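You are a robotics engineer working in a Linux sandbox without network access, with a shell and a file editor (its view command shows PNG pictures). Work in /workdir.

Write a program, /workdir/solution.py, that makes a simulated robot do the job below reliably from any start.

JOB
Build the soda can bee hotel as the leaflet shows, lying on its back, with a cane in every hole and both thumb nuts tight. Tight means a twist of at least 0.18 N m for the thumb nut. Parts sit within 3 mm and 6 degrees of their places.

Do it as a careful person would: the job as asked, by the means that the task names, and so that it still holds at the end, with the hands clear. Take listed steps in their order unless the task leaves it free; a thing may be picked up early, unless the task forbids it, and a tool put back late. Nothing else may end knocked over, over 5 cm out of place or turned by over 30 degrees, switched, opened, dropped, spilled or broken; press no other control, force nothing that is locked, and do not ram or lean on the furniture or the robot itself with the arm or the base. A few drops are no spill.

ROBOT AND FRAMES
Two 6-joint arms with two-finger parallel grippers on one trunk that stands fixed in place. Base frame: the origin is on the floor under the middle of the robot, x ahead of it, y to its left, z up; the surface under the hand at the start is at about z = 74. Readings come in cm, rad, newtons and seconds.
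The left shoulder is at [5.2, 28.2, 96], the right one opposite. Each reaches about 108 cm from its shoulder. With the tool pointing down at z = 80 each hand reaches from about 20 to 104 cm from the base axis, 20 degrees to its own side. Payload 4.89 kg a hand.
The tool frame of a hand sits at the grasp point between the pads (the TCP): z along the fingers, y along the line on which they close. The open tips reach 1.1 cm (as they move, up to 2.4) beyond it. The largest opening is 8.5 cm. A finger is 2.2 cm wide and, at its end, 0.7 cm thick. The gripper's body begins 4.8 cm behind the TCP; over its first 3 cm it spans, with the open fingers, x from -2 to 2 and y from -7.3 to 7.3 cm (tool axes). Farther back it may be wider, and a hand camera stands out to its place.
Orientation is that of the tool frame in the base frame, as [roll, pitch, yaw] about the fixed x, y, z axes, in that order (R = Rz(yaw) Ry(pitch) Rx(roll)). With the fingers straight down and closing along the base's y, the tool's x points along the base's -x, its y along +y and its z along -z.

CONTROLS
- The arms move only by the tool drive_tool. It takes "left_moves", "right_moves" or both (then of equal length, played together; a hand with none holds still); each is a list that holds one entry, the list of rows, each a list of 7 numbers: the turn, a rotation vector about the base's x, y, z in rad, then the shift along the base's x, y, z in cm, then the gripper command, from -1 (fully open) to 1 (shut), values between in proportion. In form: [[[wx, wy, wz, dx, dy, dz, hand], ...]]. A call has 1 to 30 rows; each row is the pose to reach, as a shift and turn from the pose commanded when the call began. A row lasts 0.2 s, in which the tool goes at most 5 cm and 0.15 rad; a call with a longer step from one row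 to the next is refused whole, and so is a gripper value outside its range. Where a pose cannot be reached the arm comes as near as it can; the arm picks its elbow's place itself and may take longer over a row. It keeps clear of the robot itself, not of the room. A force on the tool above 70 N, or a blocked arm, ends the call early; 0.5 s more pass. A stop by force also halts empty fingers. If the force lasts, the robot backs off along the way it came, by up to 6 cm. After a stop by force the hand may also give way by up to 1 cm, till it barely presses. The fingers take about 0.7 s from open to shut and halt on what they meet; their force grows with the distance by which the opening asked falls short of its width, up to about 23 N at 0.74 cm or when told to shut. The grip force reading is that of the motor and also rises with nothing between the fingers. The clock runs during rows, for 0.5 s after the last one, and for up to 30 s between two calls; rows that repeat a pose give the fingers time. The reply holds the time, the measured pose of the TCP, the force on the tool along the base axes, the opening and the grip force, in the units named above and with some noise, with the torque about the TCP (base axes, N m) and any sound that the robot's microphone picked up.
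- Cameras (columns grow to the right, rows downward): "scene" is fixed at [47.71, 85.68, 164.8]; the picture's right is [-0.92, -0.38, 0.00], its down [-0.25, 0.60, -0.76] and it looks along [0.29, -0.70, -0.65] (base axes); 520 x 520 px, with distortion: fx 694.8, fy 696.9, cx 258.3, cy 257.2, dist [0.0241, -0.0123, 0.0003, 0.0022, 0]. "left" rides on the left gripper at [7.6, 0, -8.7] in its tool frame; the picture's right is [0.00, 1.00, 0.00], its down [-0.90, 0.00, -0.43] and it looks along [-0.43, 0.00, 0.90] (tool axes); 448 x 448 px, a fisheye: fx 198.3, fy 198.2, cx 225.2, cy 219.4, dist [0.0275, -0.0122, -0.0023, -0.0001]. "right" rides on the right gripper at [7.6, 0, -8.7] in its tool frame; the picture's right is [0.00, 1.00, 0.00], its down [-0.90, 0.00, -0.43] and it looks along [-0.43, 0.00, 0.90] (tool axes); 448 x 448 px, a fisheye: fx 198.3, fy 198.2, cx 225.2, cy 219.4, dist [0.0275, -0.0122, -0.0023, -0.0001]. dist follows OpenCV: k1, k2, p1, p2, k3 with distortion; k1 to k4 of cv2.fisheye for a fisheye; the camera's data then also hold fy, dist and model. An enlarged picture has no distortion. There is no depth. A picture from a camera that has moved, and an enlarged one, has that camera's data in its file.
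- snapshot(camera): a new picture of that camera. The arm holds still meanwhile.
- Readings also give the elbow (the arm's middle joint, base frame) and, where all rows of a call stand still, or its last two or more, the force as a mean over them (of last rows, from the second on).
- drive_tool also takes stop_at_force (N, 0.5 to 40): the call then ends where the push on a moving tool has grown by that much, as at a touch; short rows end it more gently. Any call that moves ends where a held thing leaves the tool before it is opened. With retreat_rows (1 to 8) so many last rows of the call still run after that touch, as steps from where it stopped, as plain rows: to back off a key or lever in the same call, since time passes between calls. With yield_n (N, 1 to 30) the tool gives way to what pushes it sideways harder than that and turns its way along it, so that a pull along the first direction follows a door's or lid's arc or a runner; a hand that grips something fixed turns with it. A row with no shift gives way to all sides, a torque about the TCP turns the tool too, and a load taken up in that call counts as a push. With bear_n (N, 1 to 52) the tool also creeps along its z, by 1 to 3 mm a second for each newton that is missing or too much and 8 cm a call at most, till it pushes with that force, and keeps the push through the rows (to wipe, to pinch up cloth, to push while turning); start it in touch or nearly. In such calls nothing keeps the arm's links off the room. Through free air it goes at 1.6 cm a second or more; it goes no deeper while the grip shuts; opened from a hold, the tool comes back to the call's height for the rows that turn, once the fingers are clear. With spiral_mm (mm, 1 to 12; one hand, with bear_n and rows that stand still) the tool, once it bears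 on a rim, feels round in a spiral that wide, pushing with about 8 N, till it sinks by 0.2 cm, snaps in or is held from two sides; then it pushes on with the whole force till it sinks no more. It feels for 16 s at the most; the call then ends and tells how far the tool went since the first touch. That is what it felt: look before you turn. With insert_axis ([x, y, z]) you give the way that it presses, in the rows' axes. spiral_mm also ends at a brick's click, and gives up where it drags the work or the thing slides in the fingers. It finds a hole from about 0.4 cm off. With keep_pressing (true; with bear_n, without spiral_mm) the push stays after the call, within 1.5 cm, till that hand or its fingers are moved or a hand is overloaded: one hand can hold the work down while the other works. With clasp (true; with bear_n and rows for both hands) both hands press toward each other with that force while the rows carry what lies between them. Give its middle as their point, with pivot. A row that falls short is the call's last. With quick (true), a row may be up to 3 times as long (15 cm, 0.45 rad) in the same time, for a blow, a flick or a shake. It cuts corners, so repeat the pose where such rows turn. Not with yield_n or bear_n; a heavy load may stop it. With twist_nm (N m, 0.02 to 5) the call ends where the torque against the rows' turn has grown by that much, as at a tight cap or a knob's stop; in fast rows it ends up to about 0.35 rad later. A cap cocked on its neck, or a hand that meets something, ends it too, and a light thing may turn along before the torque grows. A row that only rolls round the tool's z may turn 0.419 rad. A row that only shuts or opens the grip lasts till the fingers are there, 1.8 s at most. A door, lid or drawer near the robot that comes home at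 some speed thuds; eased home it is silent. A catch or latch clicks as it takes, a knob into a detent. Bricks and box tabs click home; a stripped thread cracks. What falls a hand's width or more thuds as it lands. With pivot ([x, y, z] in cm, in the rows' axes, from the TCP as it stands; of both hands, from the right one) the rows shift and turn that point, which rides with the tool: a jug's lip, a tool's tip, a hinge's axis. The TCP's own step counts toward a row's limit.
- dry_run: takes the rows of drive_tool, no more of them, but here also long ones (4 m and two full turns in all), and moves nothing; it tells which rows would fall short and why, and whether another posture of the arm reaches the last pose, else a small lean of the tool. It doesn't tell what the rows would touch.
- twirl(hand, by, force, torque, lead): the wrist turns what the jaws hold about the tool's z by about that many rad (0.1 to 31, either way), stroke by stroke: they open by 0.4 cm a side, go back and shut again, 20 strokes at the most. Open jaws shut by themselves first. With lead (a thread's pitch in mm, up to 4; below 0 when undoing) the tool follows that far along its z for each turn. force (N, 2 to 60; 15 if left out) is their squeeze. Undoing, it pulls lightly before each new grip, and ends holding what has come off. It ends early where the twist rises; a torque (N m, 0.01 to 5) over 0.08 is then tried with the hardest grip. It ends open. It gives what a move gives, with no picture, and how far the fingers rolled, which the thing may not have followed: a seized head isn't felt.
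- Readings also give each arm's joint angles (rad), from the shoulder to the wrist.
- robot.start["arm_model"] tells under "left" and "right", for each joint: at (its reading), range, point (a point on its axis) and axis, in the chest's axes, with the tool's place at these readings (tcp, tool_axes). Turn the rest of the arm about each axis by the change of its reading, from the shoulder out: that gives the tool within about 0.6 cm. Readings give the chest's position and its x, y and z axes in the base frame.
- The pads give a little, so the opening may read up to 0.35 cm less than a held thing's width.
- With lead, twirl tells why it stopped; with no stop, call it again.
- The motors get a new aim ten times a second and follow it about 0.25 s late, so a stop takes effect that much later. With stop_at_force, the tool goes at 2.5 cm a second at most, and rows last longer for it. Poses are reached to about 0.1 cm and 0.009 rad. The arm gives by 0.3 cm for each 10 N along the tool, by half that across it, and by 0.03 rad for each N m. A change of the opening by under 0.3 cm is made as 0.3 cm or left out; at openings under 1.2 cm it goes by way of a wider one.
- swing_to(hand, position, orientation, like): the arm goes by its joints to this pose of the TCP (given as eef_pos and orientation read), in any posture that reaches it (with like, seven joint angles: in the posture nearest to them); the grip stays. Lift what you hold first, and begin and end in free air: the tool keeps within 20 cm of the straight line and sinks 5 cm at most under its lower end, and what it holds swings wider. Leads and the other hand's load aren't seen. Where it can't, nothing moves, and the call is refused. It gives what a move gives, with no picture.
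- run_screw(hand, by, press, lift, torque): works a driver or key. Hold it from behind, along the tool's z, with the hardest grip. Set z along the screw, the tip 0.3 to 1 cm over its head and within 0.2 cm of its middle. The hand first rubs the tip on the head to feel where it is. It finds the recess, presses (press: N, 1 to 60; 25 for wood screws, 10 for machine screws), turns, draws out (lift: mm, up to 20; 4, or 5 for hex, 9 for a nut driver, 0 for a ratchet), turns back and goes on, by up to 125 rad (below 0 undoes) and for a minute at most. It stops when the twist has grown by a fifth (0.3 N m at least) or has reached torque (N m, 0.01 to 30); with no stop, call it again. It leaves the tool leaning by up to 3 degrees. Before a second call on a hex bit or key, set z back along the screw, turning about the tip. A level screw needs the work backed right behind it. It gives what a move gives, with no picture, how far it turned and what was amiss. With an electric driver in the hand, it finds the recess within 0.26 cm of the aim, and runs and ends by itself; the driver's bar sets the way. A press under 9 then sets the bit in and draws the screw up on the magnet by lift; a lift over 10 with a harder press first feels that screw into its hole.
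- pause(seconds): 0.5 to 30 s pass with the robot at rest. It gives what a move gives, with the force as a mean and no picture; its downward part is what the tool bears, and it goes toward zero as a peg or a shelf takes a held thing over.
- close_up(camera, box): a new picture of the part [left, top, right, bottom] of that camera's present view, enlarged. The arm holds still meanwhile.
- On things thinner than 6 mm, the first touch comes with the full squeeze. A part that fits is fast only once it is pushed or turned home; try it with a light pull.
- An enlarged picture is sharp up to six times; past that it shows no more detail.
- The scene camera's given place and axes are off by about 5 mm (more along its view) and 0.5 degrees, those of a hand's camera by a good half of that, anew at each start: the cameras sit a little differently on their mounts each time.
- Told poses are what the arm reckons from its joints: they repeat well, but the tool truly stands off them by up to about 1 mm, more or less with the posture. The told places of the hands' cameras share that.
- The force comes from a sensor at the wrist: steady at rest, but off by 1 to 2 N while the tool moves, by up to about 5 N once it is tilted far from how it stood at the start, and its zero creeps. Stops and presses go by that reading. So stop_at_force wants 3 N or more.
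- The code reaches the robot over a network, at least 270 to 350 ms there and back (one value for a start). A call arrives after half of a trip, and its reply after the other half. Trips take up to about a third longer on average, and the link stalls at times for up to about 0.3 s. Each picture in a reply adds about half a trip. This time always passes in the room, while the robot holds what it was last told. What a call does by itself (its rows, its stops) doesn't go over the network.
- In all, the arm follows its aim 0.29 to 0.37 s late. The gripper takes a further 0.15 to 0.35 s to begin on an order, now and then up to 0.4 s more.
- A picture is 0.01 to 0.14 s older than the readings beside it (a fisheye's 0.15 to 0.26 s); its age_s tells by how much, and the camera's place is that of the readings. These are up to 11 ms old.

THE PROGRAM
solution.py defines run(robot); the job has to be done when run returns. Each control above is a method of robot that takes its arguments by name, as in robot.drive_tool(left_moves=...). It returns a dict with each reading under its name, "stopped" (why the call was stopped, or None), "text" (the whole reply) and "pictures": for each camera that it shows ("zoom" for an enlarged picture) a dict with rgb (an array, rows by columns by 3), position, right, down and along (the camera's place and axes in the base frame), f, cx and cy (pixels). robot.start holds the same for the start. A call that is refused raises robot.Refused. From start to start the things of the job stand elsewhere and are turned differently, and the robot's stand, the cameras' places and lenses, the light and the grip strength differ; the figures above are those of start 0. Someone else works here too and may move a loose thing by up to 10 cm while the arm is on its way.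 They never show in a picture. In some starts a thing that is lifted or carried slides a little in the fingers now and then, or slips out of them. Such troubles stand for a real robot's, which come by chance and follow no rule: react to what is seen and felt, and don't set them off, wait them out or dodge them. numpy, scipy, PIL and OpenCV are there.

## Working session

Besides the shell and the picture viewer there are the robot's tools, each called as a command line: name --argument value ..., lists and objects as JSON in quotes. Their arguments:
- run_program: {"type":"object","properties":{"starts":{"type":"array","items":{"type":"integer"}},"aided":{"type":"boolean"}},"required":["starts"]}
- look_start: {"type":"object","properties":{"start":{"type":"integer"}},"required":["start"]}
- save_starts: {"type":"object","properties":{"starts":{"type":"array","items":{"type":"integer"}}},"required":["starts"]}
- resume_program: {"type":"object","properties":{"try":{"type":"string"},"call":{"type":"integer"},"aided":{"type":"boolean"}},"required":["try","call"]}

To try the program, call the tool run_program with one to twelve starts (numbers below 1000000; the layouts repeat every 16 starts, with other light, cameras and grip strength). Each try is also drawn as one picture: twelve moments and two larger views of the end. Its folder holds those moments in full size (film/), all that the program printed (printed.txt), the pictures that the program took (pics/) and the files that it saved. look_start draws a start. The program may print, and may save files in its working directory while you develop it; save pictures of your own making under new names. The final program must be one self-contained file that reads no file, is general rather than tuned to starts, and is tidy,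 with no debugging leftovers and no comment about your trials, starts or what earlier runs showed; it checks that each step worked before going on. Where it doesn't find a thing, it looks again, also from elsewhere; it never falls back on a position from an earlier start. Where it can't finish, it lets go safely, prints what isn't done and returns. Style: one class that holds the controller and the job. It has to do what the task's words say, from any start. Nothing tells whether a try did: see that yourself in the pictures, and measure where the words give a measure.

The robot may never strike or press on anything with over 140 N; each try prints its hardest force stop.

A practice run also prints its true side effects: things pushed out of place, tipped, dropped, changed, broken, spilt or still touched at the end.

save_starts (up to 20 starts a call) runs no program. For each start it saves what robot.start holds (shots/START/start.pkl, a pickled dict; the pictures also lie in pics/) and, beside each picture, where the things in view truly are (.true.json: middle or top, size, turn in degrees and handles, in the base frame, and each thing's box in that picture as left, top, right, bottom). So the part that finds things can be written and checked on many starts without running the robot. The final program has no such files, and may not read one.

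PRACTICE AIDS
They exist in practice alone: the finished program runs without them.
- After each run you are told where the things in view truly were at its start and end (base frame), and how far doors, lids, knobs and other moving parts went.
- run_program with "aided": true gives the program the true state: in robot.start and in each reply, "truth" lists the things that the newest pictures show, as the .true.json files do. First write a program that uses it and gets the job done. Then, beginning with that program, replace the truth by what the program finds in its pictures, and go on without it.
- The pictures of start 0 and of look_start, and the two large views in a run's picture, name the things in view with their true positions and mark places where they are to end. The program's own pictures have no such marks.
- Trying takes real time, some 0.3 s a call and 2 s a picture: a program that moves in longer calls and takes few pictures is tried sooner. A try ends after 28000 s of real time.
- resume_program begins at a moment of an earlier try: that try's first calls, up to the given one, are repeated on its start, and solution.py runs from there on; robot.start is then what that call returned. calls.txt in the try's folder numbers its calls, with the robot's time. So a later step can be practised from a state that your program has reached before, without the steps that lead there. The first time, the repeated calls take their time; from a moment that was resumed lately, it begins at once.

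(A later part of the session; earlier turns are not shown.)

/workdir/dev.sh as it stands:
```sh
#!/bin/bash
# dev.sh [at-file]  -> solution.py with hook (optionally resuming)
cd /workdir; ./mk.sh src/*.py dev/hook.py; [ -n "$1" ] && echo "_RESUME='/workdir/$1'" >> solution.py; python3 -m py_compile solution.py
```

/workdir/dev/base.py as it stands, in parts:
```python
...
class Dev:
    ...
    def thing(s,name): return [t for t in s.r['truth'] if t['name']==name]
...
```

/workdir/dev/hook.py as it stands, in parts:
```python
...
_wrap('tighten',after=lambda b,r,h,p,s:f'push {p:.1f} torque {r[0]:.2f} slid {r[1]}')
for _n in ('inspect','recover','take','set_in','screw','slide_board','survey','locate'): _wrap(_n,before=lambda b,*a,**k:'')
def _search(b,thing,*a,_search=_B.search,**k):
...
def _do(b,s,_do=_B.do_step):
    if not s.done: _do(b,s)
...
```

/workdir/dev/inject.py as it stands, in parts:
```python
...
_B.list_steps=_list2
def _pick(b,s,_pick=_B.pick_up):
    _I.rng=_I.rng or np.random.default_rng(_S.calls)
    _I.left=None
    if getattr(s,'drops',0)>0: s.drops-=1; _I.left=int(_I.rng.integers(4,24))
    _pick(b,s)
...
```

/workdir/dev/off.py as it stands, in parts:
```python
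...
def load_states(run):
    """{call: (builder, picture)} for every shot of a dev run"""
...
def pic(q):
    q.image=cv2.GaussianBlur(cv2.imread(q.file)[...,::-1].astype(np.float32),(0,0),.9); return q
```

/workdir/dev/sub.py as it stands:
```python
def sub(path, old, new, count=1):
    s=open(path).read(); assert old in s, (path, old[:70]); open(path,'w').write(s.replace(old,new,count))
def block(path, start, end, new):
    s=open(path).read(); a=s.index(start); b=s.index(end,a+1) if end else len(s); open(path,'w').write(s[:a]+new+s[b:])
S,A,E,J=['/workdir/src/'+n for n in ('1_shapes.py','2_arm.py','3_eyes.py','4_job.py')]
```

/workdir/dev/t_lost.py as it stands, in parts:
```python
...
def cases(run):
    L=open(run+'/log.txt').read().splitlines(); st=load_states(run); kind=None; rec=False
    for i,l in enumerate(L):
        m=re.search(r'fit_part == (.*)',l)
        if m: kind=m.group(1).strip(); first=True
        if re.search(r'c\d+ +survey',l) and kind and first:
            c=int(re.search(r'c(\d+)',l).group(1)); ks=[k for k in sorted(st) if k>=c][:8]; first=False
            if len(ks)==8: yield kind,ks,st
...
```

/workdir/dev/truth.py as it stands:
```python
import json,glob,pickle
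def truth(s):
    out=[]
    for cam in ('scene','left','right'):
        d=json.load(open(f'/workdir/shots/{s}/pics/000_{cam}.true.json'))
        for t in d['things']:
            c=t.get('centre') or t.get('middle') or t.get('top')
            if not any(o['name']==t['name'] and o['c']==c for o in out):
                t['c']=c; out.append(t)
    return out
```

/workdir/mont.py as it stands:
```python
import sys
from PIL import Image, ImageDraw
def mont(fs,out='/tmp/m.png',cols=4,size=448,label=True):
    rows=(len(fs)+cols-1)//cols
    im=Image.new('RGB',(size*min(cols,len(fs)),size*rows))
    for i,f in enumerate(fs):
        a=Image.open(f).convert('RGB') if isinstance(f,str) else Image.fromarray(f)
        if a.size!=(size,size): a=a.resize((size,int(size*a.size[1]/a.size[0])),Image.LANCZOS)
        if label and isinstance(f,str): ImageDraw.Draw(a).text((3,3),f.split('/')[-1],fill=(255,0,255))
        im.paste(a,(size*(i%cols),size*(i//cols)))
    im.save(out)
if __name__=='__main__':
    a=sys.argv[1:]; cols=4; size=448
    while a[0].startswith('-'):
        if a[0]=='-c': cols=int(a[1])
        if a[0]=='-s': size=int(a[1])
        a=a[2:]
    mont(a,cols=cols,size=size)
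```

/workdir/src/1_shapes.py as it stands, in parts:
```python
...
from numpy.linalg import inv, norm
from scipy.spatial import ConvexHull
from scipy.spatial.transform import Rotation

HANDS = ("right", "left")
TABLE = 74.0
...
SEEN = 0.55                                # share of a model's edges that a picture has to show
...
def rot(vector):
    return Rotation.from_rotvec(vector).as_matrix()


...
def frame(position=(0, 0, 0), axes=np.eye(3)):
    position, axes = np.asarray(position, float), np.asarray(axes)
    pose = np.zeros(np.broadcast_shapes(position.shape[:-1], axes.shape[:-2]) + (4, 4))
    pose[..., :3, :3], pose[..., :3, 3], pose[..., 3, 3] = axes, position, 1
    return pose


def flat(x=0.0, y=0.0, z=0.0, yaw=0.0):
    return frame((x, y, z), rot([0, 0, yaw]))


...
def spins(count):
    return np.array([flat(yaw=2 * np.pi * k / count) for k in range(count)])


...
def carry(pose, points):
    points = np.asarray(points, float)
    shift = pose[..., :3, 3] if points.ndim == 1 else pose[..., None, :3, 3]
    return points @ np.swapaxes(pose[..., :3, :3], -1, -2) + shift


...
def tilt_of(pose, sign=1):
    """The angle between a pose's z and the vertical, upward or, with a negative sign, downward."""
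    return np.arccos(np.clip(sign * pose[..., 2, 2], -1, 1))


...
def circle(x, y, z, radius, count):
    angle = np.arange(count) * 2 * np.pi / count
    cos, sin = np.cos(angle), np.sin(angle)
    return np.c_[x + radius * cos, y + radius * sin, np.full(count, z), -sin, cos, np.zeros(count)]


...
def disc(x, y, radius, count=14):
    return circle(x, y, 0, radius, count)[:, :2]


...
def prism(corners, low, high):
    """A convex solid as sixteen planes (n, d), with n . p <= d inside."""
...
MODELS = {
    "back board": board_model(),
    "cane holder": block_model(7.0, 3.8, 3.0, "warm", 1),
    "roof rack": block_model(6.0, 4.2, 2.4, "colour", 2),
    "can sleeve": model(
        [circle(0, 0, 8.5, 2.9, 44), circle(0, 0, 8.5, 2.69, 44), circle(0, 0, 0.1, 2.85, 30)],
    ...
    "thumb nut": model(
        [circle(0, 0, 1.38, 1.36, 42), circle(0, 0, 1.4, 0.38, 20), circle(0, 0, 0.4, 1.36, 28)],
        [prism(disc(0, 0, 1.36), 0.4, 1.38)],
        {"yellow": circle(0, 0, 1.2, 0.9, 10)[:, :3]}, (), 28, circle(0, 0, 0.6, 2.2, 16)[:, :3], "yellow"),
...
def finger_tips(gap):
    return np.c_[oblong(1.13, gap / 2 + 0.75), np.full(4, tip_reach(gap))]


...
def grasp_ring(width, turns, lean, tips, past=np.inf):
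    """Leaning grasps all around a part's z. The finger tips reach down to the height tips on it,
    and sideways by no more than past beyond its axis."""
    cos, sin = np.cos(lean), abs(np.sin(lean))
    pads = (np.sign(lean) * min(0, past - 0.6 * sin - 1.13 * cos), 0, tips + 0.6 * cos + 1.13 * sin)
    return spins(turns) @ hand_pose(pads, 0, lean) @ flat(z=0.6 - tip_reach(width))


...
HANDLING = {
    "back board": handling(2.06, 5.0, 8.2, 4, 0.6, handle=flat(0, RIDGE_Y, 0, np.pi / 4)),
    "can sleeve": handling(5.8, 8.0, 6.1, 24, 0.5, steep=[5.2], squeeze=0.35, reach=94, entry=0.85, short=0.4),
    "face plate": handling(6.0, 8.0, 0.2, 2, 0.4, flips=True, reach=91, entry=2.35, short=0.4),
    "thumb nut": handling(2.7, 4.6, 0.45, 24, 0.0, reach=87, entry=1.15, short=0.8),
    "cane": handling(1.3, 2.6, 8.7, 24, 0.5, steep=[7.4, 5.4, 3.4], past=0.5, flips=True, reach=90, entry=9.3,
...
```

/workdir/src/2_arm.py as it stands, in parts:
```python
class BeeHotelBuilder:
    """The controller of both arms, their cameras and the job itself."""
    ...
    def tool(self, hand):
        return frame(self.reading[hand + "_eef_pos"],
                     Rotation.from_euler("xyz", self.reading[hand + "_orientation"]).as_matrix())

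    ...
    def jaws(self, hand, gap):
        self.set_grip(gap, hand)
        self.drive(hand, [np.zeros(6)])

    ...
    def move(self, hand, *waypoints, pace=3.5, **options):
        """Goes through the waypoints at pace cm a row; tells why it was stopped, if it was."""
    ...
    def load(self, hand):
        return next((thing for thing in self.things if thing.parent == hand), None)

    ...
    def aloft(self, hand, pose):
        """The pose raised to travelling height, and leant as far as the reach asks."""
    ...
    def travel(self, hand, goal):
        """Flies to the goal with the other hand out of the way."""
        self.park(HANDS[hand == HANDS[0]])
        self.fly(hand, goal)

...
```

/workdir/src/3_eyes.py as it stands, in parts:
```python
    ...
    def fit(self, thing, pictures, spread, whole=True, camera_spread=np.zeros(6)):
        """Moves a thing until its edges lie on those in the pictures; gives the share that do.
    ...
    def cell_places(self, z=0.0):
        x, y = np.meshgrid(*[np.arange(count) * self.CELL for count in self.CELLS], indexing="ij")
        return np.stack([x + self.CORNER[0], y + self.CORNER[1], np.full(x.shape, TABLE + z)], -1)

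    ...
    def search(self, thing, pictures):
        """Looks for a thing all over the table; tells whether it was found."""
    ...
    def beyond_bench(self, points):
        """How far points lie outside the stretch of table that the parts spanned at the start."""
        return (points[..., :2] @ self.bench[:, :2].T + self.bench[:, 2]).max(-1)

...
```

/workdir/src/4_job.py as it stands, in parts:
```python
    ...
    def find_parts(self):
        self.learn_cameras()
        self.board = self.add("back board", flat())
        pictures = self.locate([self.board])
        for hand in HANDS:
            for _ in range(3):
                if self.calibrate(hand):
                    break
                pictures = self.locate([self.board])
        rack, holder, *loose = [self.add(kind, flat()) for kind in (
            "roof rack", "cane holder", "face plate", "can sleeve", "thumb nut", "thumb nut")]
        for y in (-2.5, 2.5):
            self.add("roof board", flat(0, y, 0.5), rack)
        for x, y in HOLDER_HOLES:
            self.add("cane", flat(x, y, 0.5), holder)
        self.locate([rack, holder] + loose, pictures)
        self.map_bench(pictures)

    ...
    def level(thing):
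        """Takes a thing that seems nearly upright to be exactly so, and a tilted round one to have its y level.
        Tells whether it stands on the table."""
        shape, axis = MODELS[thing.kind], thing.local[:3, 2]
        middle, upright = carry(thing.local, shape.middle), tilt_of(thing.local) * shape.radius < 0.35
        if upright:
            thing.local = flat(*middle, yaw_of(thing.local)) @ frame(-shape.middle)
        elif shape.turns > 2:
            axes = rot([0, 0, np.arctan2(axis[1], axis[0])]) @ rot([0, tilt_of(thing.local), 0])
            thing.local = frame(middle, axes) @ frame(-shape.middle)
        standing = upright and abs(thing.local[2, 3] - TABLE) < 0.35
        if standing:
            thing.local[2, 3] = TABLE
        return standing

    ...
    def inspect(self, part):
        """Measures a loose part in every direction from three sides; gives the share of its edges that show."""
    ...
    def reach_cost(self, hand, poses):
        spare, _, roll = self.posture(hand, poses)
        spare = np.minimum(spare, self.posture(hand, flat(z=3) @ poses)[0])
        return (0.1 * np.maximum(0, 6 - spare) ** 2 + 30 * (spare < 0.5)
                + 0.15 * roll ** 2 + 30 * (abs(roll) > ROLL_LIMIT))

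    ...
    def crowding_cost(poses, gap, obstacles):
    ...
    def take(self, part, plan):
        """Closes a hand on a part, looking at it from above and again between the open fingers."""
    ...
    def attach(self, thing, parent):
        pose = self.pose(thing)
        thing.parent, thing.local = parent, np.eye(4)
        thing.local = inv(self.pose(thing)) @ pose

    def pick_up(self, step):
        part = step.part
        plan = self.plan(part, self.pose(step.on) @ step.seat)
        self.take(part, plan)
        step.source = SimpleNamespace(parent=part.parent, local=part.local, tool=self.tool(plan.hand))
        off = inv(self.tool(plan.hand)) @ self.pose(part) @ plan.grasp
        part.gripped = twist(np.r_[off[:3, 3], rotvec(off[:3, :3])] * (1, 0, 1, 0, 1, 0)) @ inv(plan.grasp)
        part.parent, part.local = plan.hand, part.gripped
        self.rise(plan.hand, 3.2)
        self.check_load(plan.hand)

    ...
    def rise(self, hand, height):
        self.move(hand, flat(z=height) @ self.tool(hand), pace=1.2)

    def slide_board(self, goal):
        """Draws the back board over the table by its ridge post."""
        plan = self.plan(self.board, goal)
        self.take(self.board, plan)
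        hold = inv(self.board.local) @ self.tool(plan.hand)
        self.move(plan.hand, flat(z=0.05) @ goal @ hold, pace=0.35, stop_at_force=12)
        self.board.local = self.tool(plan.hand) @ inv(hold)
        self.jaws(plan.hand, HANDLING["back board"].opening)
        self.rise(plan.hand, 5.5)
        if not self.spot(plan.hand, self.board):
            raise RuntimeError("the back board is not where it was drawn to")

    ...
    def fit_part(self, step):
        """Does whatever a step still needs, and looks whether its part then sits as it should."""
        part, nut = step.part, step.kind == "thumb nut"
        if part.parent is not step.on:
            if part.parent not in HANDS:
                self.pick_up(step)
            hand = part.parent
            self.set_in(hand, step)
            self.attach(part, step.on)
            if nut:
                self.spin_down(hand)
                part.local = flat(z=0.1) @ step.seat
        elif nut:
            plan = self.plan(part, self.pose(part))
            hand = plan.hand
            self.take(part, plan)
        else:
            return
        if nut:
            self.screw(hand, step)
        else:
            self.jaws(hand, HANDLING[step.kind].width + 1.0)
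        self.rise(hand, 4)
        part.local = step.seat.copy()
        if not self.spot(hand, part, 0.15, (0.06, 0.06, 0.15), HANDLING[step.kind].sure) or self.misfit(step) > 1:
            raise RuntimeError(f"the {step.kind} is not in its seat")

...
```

```bash
cd /workdir; cat > /tmp/v.py <<'E'
exec(open('/workdir/dev/off.py').read())
st=load_states('runs/027_start25')
ims=[]
for n in (194,196,198):
    b,q=st[n]; pic(q)
    ims.append(cv2.resize(cv2.imread(q.file),(500,500),interpolation=cv2.INTER_CUBIC))
cv2.imwrite('/tmp/m.png',np.hstack(ims))
E
timeout 100 python3 /tmp/v.py; cat dev/exp_moved.py
```

```text
# ---- development only: wrong beliefs about big things (as if moved), and an undo test of both nuts
_M=SimpleNamespace(rng=None,at={})
def _shift(b,t):
    r=_M.rng; d=r.uniform(1,10); a=r.uniform(0,7); y=r.uniform(-.35,.35)*r.integers(2); old=t.local
    t.local=flat(d*np.cos(a),d*np.sin(a))@t.local@flat(yaw=y); _log(b,'MOVED',t.kind,f'{d:.1f} cm {y:.2f}')
def _list3(b,_list=_B.list_steps):
    _list(b); r=_M.rng=np.random.default_rng(int(abs(sum(b.robot.start['left_eef_pos'])*1000+b.things[0].local[0,3]*1e4)))
    b.steps=[s for i,s in enumerate(b.steps) if i not in (7,8,9,10)]
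    b.steps[int(r.integers(0,4))].move_board=b.steps[int(r.integers(4,9))].move_board=True
    b.steps[int(r.integers(4,7))].move_root=b.steps[int(r.integers(7,9))].move_root=True
_B.list_steps=_list3
def _pick3(b,s,_pick=_B.pick_up):
    if s.__dict__.pop('move_root',0): _shift(b,b.root(s.part))
    _pick(b,s)
    if s.__dict__.pop('move_board',0): _shift(b,b.board)
_B.pick_up=_pick3
def _undo(b,s):
    plan=b.plan(s.part,b.pose(s.part)); h=plan.hand; way=HANDLING[s.kind]
    b.take(s.part,plan); b.jaws(h,way.width+1.2); b.roll(h,b.wrist(h)-1.0,rise=.3); b.jaws(h,way.closed)
    idle=b.reading[h+'_moment'][2]; T=[]; push=b.reading[h+'_finger_force']/2.5
    for _ in range(12):
        b.roll(h,.05,bear_n=push,keep_pressing=True); T.append(idle-b.reading[h+'_moment'][2])
    _log(b,'UNDO',_f(T)); print('undo',round(max(T),2)); b.set_grip(way.width+1.2,h); b.drive(h,[(0,0,0,0,0,.5)]*4); b.rise(h,4)
def _do3(b,s,_do=_B.do_step):
    _do(b,s)
    if s is b.steps[3]:
        for n in b.steps[2:4]:
            try: _undo(b,n)
            except RuntimeError as e: print('undo failed',e); b.back_off()
_B.do_step=_do3
```

View /tmp/m.png

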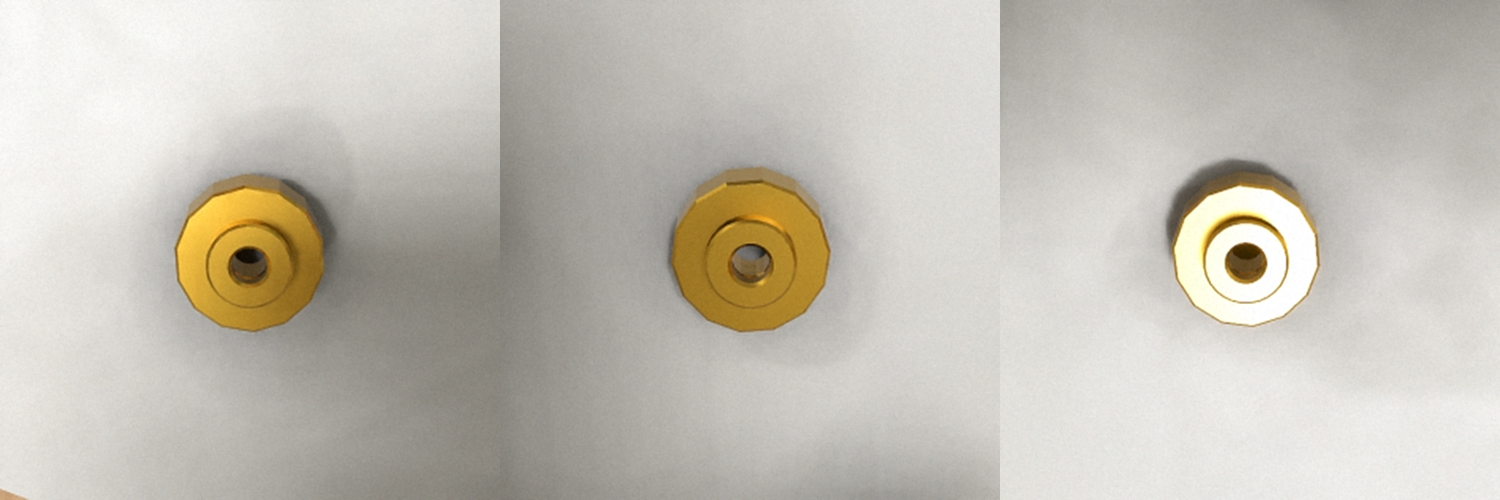

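```bash
cd /workdir; cat > dev/t_nut.py <<'E'
"""offline: both hypotheses for every inspected nut"""
exec(open('/workdir/dev/off.py').read())
import re
for run in sorted(glob.glob('runs/025_*'))+['runs/027_start25']:
    L=open(run+'/log.txt').read().splitlines(); st=None; seen=0
    for i,l in enumerate(L):
        if l.rstrip().endswith('inspect') and i+4<len(L) and 'fit thumb nut' in L[i+4]:
            ns=[int(x) for x in L[i+4].split(' p ')[1].split()]
            e=re.search(r'err\[(.*?)\] tilt(\d+)',L[i+4])
            if not e or norm([float(x) for x in e[1].split()])>1.5: continue
            st=st or load_states(run); b=st[ns[-1]][0]; pics=[pic(st[n][1]) for n in ns]
            T=[o for o in b.reading['truth'] if o['name']=='thumb nut']
            part=min((t for t in b.things if t.kind=='thumb nut' and t.parent is None),key=lambda t:min(norm((t.local[:3,3]-pics[1].tool[:3,3])[:2]),99))
            o=min(T,key=lambda o:norm(np.array(o['centre'])-part.local[:3,3]))
            out=[]
            for part.local in (part.local, part.local@MODELS[part.kind].twin):
                for slack in (1,.3): s=b.fit(part,pics,slack*np.repeat([.15,.15/MODELS[part.kind].radius],3))
                out.append((np.degrees(tilt_of(part.local)),s,(carry(part.local,(0,0,.7))-o['centre'])[2]))
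            print(run[5:],ns[0],'true',o['tilt'],np.round(o['centre'],1),' | '.join('tilt %3.0f share %.2f dz %.2f'%x for x in sorted(out)))
E
timeout 280 python3 dev/t_nut.py
python3 - <<'E'
exec(open('/workdir/dev/sub.py').read())
sub(S,'''        [circle(0, 0, 1.38, 1.36, 42), circle(0, 0, 1.4, 0.38, 20), circle(0, 0, 0.4, 1.36, 28)],
        [prism(disc(0, 0, 1.36), 0.4, 1.38)],''','''        [circle(0, 0, 1.38, 1.36, 42), circle(0, 0, 1.4, 0.38, 20), circle(0, 0, 0.4, 1.36, 28),
         circle(0, 0, 0.02, 0.77, 28), circle(0, 0, 0, 0.38, 20)],
        [prism(disc(0, 0, 1.36), 0.4, 1.38), prism(disc(0, 0, 0.77), 0.02, 0.5)],''')
E
echo; timeout 280 python3 dev/t_nut.py
```

```text
025_start14 176 true 0 [76.2  5.6 85.9] tilt   0 share 0.86 dz -0.00 | tilt 180 share 0.86 dz 0.37
025_start14 212 true 0 [77.2  6.9 86.5] tilt   2 share 0.92 dz 0.04 | tilt 178 share 0.93 dz 0.41
025_start4 214 true 0 [67.3  0.9 74.7] tilt   1 share 0.80 dz -0.00 | tilt 179 share 0.80 dz 0.38
025_start4 250 true 21 [79.7 -9.1 86.1] tilt  21 share 0.83 dz -0.01 | tilt 160 share 0.79 dz 0.34
025_start5 218 true 0 [ 64.2 -11.9  74.7] tilt   1 share 0.86 dz 0.02 | tilt 178 share 0.84 dz 0.40
025_start5 251 true 0 [ 64.1 -11.9  74.7] tilt   2 share 0.90 dz -0.01 | tilt 178 share 0.91 dz 0.37
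025_start6 313 true 1 [77.9  2.6 85.9] tilt   1 share 0.87 dz -0.06 | tilt 178 share 0.83 dz 0.32
025_start6 349 true 0 [80.4  4.9 86.5] tilt   2 share 0.91 dz 0.02 | tilt 178 share 0.84 dz 0.41
025_start8 206 true 0 [ 61.6 -15.1  74.7] tilt   2 share 0.94 dz 0.05 | tilt 178 share 0.92 dz 0.43
025_start8 241 true 0 [ 61.4 -15.   74.7] tilt   2 share 0.91 dz -0.01 | tilt 177 share 0.89 dz 0.35
025_start8 267 true 0 [68.1 -9.2 74.7] tilt   2 share 0.93 dz -0.06 | tilt 177 share 0.83 dz 0.31
025_start9 212 true 23 [71.5 -9.  86.1] tilt  25 share 0.88 dz 0.05 | tilt 155 share 0.88 dz 0.39
027_start25 154 true 180 [ 75.3 -24.8  74.7] tilt   2 share 0.75 dz -0.38 | tilt 179 share 0.88 dz -0.01
027_start25 174 true 180 [ 75.3 -24.8  74.7] tilt   2 share 0.75 dz -0.38 | tilt 177 share 0.80 dz -0.05
027_start25 194 true 180 [ 75.3 -24.8  74.7] tilt   2 share 0.67 dz -0.33 | tilt 178 share 0.78 dz 0.03
027_start25 214 true 180 [ 75.3 -24.8  74.7] tilt   3 share 0.73 dz -0.33 | tilt 178 share 0.82 dz 0.03
027_start25 234 true 180 [ 75.3 -24.8  74.7] tilt   2 share 0.75 dz -0.35 | tilt 178 share 0.83 dz 0.02

025_start14 176 true 0 [76.2  5.6 85.9] tilt   1 share 0.90 dz 0.00 | tilt 178 share 0.52 dz 0.39
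025_start14 212 true 0 [77.2  6.9 86.5] tilt   1 share 0.92 dz 0.03 | tilt 179 share 0.54 dz 0.41
025_start4 214 true 0 [67.3  0.9 74.7] tilt   1 share 0.82 dz -0.01 | tilt 178 share 0.49 dz 0.38
025_start4 250 true 21 [79.7 -9.1 86.1] tilt  20 share 0.83 dz -0.01 | tilt 159 share 0.49 dz 0.34
025_start5 218 true 0 [ 64.2 -11.9  74.7] tilt   1 share 0.86 dz 0.02 | tilt 180 share 0.45 dz 0.28
025_start5 251 true 0 [ 64.1 -11.9  74.7] tilt   2 share 0.90 dz -0.01 | tilt 177 share 0.46 dz 0.23
025_start6 313 true 1 [77.9  2.6 85.9] tilt   1 share 0.87 dz -0.06 | tilt 178 share 0.49 dz 0.32
025_start6 349 true 0 [80.4  4.9 86.5] tilt   2 share 0.91 dz 0.02 | tilt 179 share 0.52 dz 0.39
025_start8 206 true 0 [ 61.6 -15.1  74.7] tilt   2 share 0.94 dz 0.05 | tilt 179 share 0.50 dz 0.39
025_start8 241 true 0 [ 61.4 -15.   74.7] tilt   2 share 0.92 dz -0.02 | tilt 178 share 0.52 dz 0.30
025_start8 267 true 0 [68.1 -9.2 74.7] tilt   2 share 0.93 dz -0.06 | tilt 178 share 0.50 dz 0.30
025_start9 212 true 23 [71.5 -9.  86.1] tilt  25 share 0.87 dz 0.05 | tilt 156 share 0.54 dz 0.37
027_start25 154 true 180 [ 75.3 -24.8  74.7] tilt   2 share 0.75 dz -0.38 | tilt 179 share 0.87 dz -0.02
027_start25 174 true 180 [ 75.3 -24.8  74.7] tilt   2 share 0.75 dz -0.38 | tilt 179 share 0.87 dz -0.02
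027_start25 194 true 180 [ 75.3 -24.8  74.7] tilt   3 share 0.71 dz -0.34 | tilt 179 share 0.85 dz 0.01
027_start25 214 true 180 [ 75.3 -24.8  74.7] tilt   2 share 0.70 dz -0.34 | tilt 178 share 0.84 dz 0.01
027_start25 234 true 180 [ 75.3 -24.8  74.7] tilt   2 share 0.75 dz -0.35 | tilt 179 share 0.85 dz 0.01
```

```bash
cd /workdir; python3 - <<'E'
exec(open('/workdir/dev/sub.py').read())
sub(S,"from scipy.spatial import ConvexHull\n","from scipy.spatial import ConvexHull, KDTree\n")
s=open(S).read()
s+='''
# Ways to swing a fallen thumb nut about the middle of its head: the hand's poses before and after, all around.
NUT_SWINGS = np.array([[spins(24) @ frame(axes=rot([0, turn, 0])) @ grasp_ring(2.7, 1, lean, -0.37)
                        for turn in (0, swing)] for lean, swing in ((1.0, np.pi / 2), (-0.57, -np.pi / 2), (0, 0))])
'''
open(S,'w').write(s)
sub(J,"        elif shape.turns > 2:\n","        elif shape.turns > 2 and tilt_of(thing.local, -1) * shape.radius > 0.35:\n")
sub(J,'''    def pick_up(self, step):
        part = step.part
        plan = self.plan(part, self.pose(step.on) @ step.seat)
        self.take(part, plan)''','''    def pick_up(self, step, plan):
        part = step.part
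        self.take(part, plan)''')
sub(J,'''            if part.parent not in HANDS:
                self.pick_up(step)
''','''            if part.parent not in HANDS:
                for _ in range(3):
                    if nut and tilt_of(self.pose(part)) > 1.0:
                        self.turn_over(step)
                self.pick_up(step, self.plan(part, self.pose(step.on) @ step.seat))
''')
sub(J,'''    def slide_board(self, goal):''','''    def clearing(self, hand, obstacles):
        """The place on the bench, in a hand's easy reach, that is farthest from all obstacles."""
        places = self.cell_places()[::3, ::3].reshape(-1, 3)
        room = np.minimum(KDTree(obstacles[:, :2]).query(places[:, :2])[0], 6 - 3 * self.beyond_bench(places))
        return places[np.argmax(room - (norm((places - self.arms[hand].base)[:, :2], axis=1) - 78).clip(0))]

    def turn_over(self, step):
        """Sets a nut that lies on its head or its rim down in a clearing, a quarter turn nearer to upright
        if there is room to take it so."""
        nut, way = step.part, HANDLING[step.kind]
        pose, obstacles = self.pose(nut), self.obstacles(nut)
        swings = flat(*carry(pose, (0, 0, 0.9)), np.arctan2(pose[1, 2], pose[0, 2])) @ NUT_SWINGS
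        grasps = inv(pose) @ swings[:, 0]
        costs = 12 * tilt_of(swings[:, 1] @ inv(grasps)) + np.max(
            [self.crowding_cost(flat(z=z) @ swings[:, 0], way.opening, obstacles) for z in (0, 3, 6)], 0)
        costs = np.array([costs + self.reach_cost(hand, swings[:, 0]) for hand in HANDS])
        side, swing, turn = np.unravel_index(costs.argmin(), costs.shape)
        hand = HANDS[side]
        self.pick_up(step, SimpleNamespace(cost=costs.min(), hand=hand, flip=np.eye(4), grasp=grasps[swing, turn]))
        places = flat(*self.clearing(hand, obstacles)) @ NUT_SWINGS[swing]
        lowest = carry(places[1, 0], np.vstack([finger_tips(way.width), carry(nut.local, MODELS[nut.kind].points)]))
        places = flat(z=TABLE - lowest[:, 2].min()) @ places
        costs = self.crowding_cost(flat(z=0.5) @ places, way.opening, obstacles) + self.reach_cost(hand, places)
        place = places[1, costs.sum(0).argmin()]
        self.travel(hand, self.aloft(hand, place))
        self.move(hand, flat(z=1) @ place, pace=0.5, stop_at_force=6)
        if self.move(hand, place, pace=0.1, stop_at_force=4):
            self.rise(hand, 0.1)
        self.attach(nut, None)
        self.jaws(hand, way.opening)
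        self.rise(hand, 4)
        if self.inspect(nut) < SEEN:
            raise RuntimeError("the thumb nut is not where it was set down")

    def slide_board(self, goal):''')
E
sed -i 's/def _pick(b,s,_pick=_B.pick_up):/def _pick(b,s,plan,_pick=_B.pick_up):/; s/    _pick(b,s)$/    _pick(b,s,plan)/' dev/inject.py
sed -i "s/for _n in ('inspect',/for _n in ('turn_over','inspect',/" dev/hook.py
cat > /tmp/t.py <<'E'
exec(open('/workdir/dev/off.py').read())
np.set_printoptions(precision=2,suppress=True)
print(NUT_SWINGS.shape)
for k in range(3):
    for j in range(2):
        T=NUT_SWINGS[k,j,0]; print(k,j,'toolz',T[:3,2],'cam',carry(T,(7.6,0,-8.7)),'tips',carry(T,finger_tips(2.7))[:2,::2].ravel())
d=pickle.load(open('runs/027_start25/at159.pkl','rb')); b=BeeHotelBuilder.__new__(BeeHotelBuilder); b.__dict__.update(d['state'])
print([(s.kind,s.done) for s in b.steps])
for h in HANDS: print(b.clearing(h,b.obstacles(b.steps[3].part)))
E
timeout 100 python3 /tmp/t.py; grep -n "pick\|move_" runs/027_start25/log.txt | head; sed -n 120,152p runs/027_start25/log.txt | cut -c1-170
```

```text
(3, 2, 24, 4, 4)
0 0 toolz [ 0.84  0.   -0.54] cam [-12.98   0.     0.21] tips [ 1.12  1.53 -0.11 -0.37]
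0 1 toolz [-0.54  0.   -0.84] cam [ 0.21  0.   12.98] tips [ 1.53 -1.12 -0.37  0.11]
1 0 toolz [-0.54  0.   -0.84] cam [-0.71  0.   13.73] tips [ 0.63 -0.37 -1.28  0.85]
1 1 toolz [ 0.84  0.   -0.54] cam [-13.73   0.    -0.71] tips [ 0.37  0.63 -0.85 -1.28]
2 0 toolz [ 0.  0. -1.] cam [-7.6   0.   10.78] tips [ 1.13 -0.37 -1.13 -0.37]
2 1 toolz [ 0.  0. -1.] cam [-7.6   0.   10.78] tips [ 1.13 -0.37 -1.13 -0.37]
[('can sleeve', True), ('face plate', True), ('thumb nut', False), ('thumb nut', False), ('cane', False), ('cane', False), ('cane', False), ('roof board', False), ('roof board', False)]
[ 62.  -18.4  74. ]
[59.6  3.2 74. ]
 277.7 c130    fit thumb nut  0.87 d[0.02 0.00 -0.01] r[-0.0 -0.0 0.0] err[-0.05 0.02 -0.01] tilt0 p 129
 280.6 c131    move r at[75.48 -21.27 76.92] F[0.6 -0.8 0.5] Mz0.00 gap4.62 q6 0.11 off[0.03 0.01 0.03] 0.4deg 
 282.5 c132    jaws 1.5 r at[75.48 -21.27 76.92] F[0.4 -0.9 0.3] Mz0.00 gap2.72 q6 0.11 f37.0
 284.7 c134   fit thumb nut held 0.88 d[0.04 -0.02 -0.04] r[-0.1 1.9 0.0] err[0.03 -0.09 -0.10] tilt0 p 133
 284.7 c134   fit thumb nut held 0.84 d[0.08 -0.02 -0.09] r[-0.0 1.7 0.0] err[0.06 -0.08 -0.15] tilt0 p 133
 284.7 c134   set_in 
 286.8 c135    move r at[75.48 -21.25 87.00] F[0.2 -0.5 -0.2] Mz-0.03 gap1.56 q6 0.11 off[4.85 -13.55 -3.57] 11.7deg stopped in row 4 (right hand): the held thing left
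 286.8 c137    !! TROUBLE set_in the thumb nut has slipped out
 286.8 c137  recover 
 289.6 c138   jaws 2.6 r at[75.49 -21.25 86.97] F[0.7 -0.5 -0.2] Mz-0.03 gap2.55 q6 0.11 f0.1
 291.7 c139   survey 
 310.3 c152   fit back board  0.85 d[0.03 0.01 -0.05] r[0.0 0.0 -0.6] err[-0.04 0.02 -0.10] tilt0 p 140 141 143
 310.3 c152   fit roof rack  0.94 d[-0.02 -0.01 -0.02] r[-0.0 -0.0 -0.0]  p 140 141 143
 310.3 c152   fit cane holder  0.66 d[-0.03 -0.00 -0.02] r[0.0 0.0 0.1] err[0.01 0.05 -0.11] tilt0 p 140 141 143
 310.3 c152   fit thumb nut  0.83 d[-0.02 -0.04 -0.03] r[0.0 -0.0 0.0] err[-0.00 0.09 -0.10] tilt0 p 140 141 143
 310.3 c152   search thumb nut True [75.1 -24.7 73.8] err[-0.17 0.05 -0.16] tilt180
 310.3 c152   fit thumb nut  0.23 d[-0.14 0.08 -0.04] r[4.7 -1.4 0.0] err[-4.75 17.24 11.08] tilt180 p 140 141 143
 310.3 c152   fit thumb nut  0.09 d[-0.05 -0.17 0.04] r[3.3 -0.6 0.0] err[0.11 3.36 0.04] tilt180 p 140 141 143
 310.3 c152   fit thumb nut  0.81 d[0.17 -0.02 -0.40] r[0.8 -0.3 0.0] err[-0.01 0.03 -0.56] tilt180 p 140 141 143
 310.3 c152   fit thumb nut  0.82 d[0.01 -0.04 -0.44] r[8.4 9.8 0.4] err[0.04 0.02 -0.66] tilt180 p 140 141 143
 310.3 c152   fit thumb nut  0.51 d[0.19 -0.03 0.14] r[-7.3 4.9 -1.5] err[17.88 31.75 1.09] tilt180 p 140 141 143
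 310.3 c152   fit thumb nut  0.49 d[-0.43 -0.53 0.64] r[-9.2 33.5 7.0] err[7.43 37.36 2.14] tilt180 p 140 141 143
 310.3 c152   inspect 
 336.1 c159    fit thumb nut  0.74 d[-0.04 -0.00 0.18] r[-1.2 -1.4 -0.0] err[-0.04 0.02 -0.38] tilt180 p 154 156 158
 336.1 c159    fit thumb nut  0.75 d[-0.00 0.00 -0.00] r[-0.1 0.1 -0.0] err[-0.04 0.03 -0.38] tilt180 p 154 156 158
 336.1 c159    fit thumb nut  0.86 d[-0.04 -0.00 0.15] r[-1.1 -1.0 -0.0] err[-0.06 0.03 -0.01] tilt180 p 154 156 158
 336.1 c159    fit thumb nut  0.88 d[-0.00 0.00 0.00] r[-0.1 0.0 -0.0] err[-0.06 0.03 -0.01] tilt180 p 154 156 158
 336.1 c159   misfit thumb nut 39.36
 336.1 c159   find_again True None at[75.2 -24.8 74.5] axis[0.02 -0.01 -1.00] err[-0.06 0.03 -0.01] tilt180
 336.1 c159  fit_part == thumb nut
 336.1 c159   plan thumb nut right cost 171.5 lean -0 at[0.0 0.0 2.9] flip False toolz[-0.02 0.01 1.00]
 336.1 c159   take 
 336.1 c159    !! TROUBLE take the thumb nut lies where the fingers cannot take it
```

```bash
cd /workdir; python3 - <<'E'
exec(open('/workdir/dev/sub.py').read())
sub(S,"((1.0, np.pi / 2), (-0.57, -np.pi / 2), (0, 0))","((-1.0, -np.pi / 2), (0.57, np.pi / 2), (0, 0))")
E
timeout 100 python3 /tmp/t.py | head -8
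cat > dev/only.py <<'E'

# ---- development only: stop after n more steps
_N=SimpleNamespace(left=1)
def _do5(b,s,_do=_B.do_step):
    if not s.done and _N.left>0: _N.left-=1; _do(b,s)
_B.do_step=_do5
E
./dev.sh runs/027_start25/at159.pkl; cat dev/only.py >> solution.py
```

```text
(3, 2, 24, 4, 4)
0 0 toolz [-0.84  0.   -0.54] cam [ 4.77  0.   13.  ] tips [ 0.11 -0.37 -1.12  1.53]
0 1 toolz [ 0.54  0.   -0.84] cam [-13.     0.     4.77] tips [ 0.37  0.11 -1.53 -1.12]
1 0 toolz [ 0.54  0.   -0.84] cam [-12.09   0.     5.53] tips [ 1.28  0.85 -0.63 -0.37]
1 1 toolz [-0.84  0.   -0.54] cam [ 5.53  0.   12.09] tips [ 0.85 -1.28 -0.37  0.63]
2 0 toolz [ 0.  0. -1.] cam [-7.6   0.   10.78] tips [ 1.13 -0.37 -1.13 -0.37]
2 1 toolz [ 0.  0. -1.] cam [-7.6   0.   10.78] tips [ 1.13 -0.37 -1.13 -0.37]
[('can sleeve', True), ('face plate', True), ('thumb nut', False), ('thumb nut', False), ('cane', False), ('cane', False), ('cane', False), ('roof board', False), ('roof board', False)]
```

resume_program --try "027_start25" --call 159 --aided true

```text
start 25: the program ran to its end; ended at 736 s after 149 calls; force stops 0; side effects: none; picture: runs/028_start25/film.png
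truly, at the start (base frame, cm): back board middle [73.3, -2.0, 80.2], turned 26.0 degrees; lined can sleeve middle [63.0, -16.6, 78.2], turned -26.0 degrees; drilled face plate middle [88.4, -27.8, 74.6], turned 120.0 degrees; roof board middle [92.6, -18.8, 79.9], turned -32.0 degrees; roof board middle [95.3, -14.5, 79.9], turned -32.0 degrees; bamboo cane middle [58.0, 19.4, 79.7], turned -43.0 degrees; bamboo cane middle [60.6, 17.0, 79.7], turned -43.0 degrees; bamboo cane middle [63.2, 14.6, 79.7], turned -43.0 degrees; bamboo cane middle [65.7, 12.2, 79.7], turned -43.0 degrees; bamboo cane middle [62.0, 21.1, 79.7], turned -43.0 degrees; bamboo cane middle [64.6, 18.7, 79.7], turned -43.0 degrees; bamboo cane middle [67.2, 16.4, 79.7], turned -43.0 degrees; thumb nut middle [75.5, -21.3, 74.7], turned -124.0 degrees; thumb nut middle [80.8, -33.0, 74.7], turned 141.0 degrees; cane holder middle [63.3, 17.3, 75.5], turned -43.0 degrees
truly, at the end (base frame, cm): back board middle [73.3, -2.0, 80.2], turned 25.0 degrees; lined can sleeve middle [75.0, -5.6, 79.7], turned -28.0 degrees; drilled face plate middle [75.0, -5.6, 84.6], turned -155.0 degrees; roof board middle [92.6, -18.8, 79.9], turned -32.0 degrees; roof board middle [95.3, -14.5, 79.9], turned -32.0 degrees; bamboo cane middle [58.0, 19.4, 79.7], turned -43.0 degrees; bamboo cane middle [60.6, 17.0, 79.7], turned -43.0 degrees; bamboo cane middle [63.2, 14.6, 79.7], turned -43.0 degrees; bamboo cane middle [65.7, 12.2, 79.7], turned -43.0 degrees; bamboo cane middle [62.0, 21.1, 79.7], turned -43.0 degrees; bamboo cane middle [64.6, 18.7, 79.7], turned -43.0 degrees; bamboo cane middle [67.2, 16.4, 79.7], turned -43.0 degrees; thumb nut middle [70.6, -7.6, 85.9], turned 24.0 degrees; thumb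 nut middle [80.8, -33.0, 74.7], turned 141.0 degrees; cane holder middle [63.3, 17.3, 75.5], turned -43.0 degrees
TROUBLE 210 the thumb nut has slipped out
the thumb nut has slipped out
thumb nut tightened to 0.30 N m
the bee hotel is built
done 3 cpu 15
```

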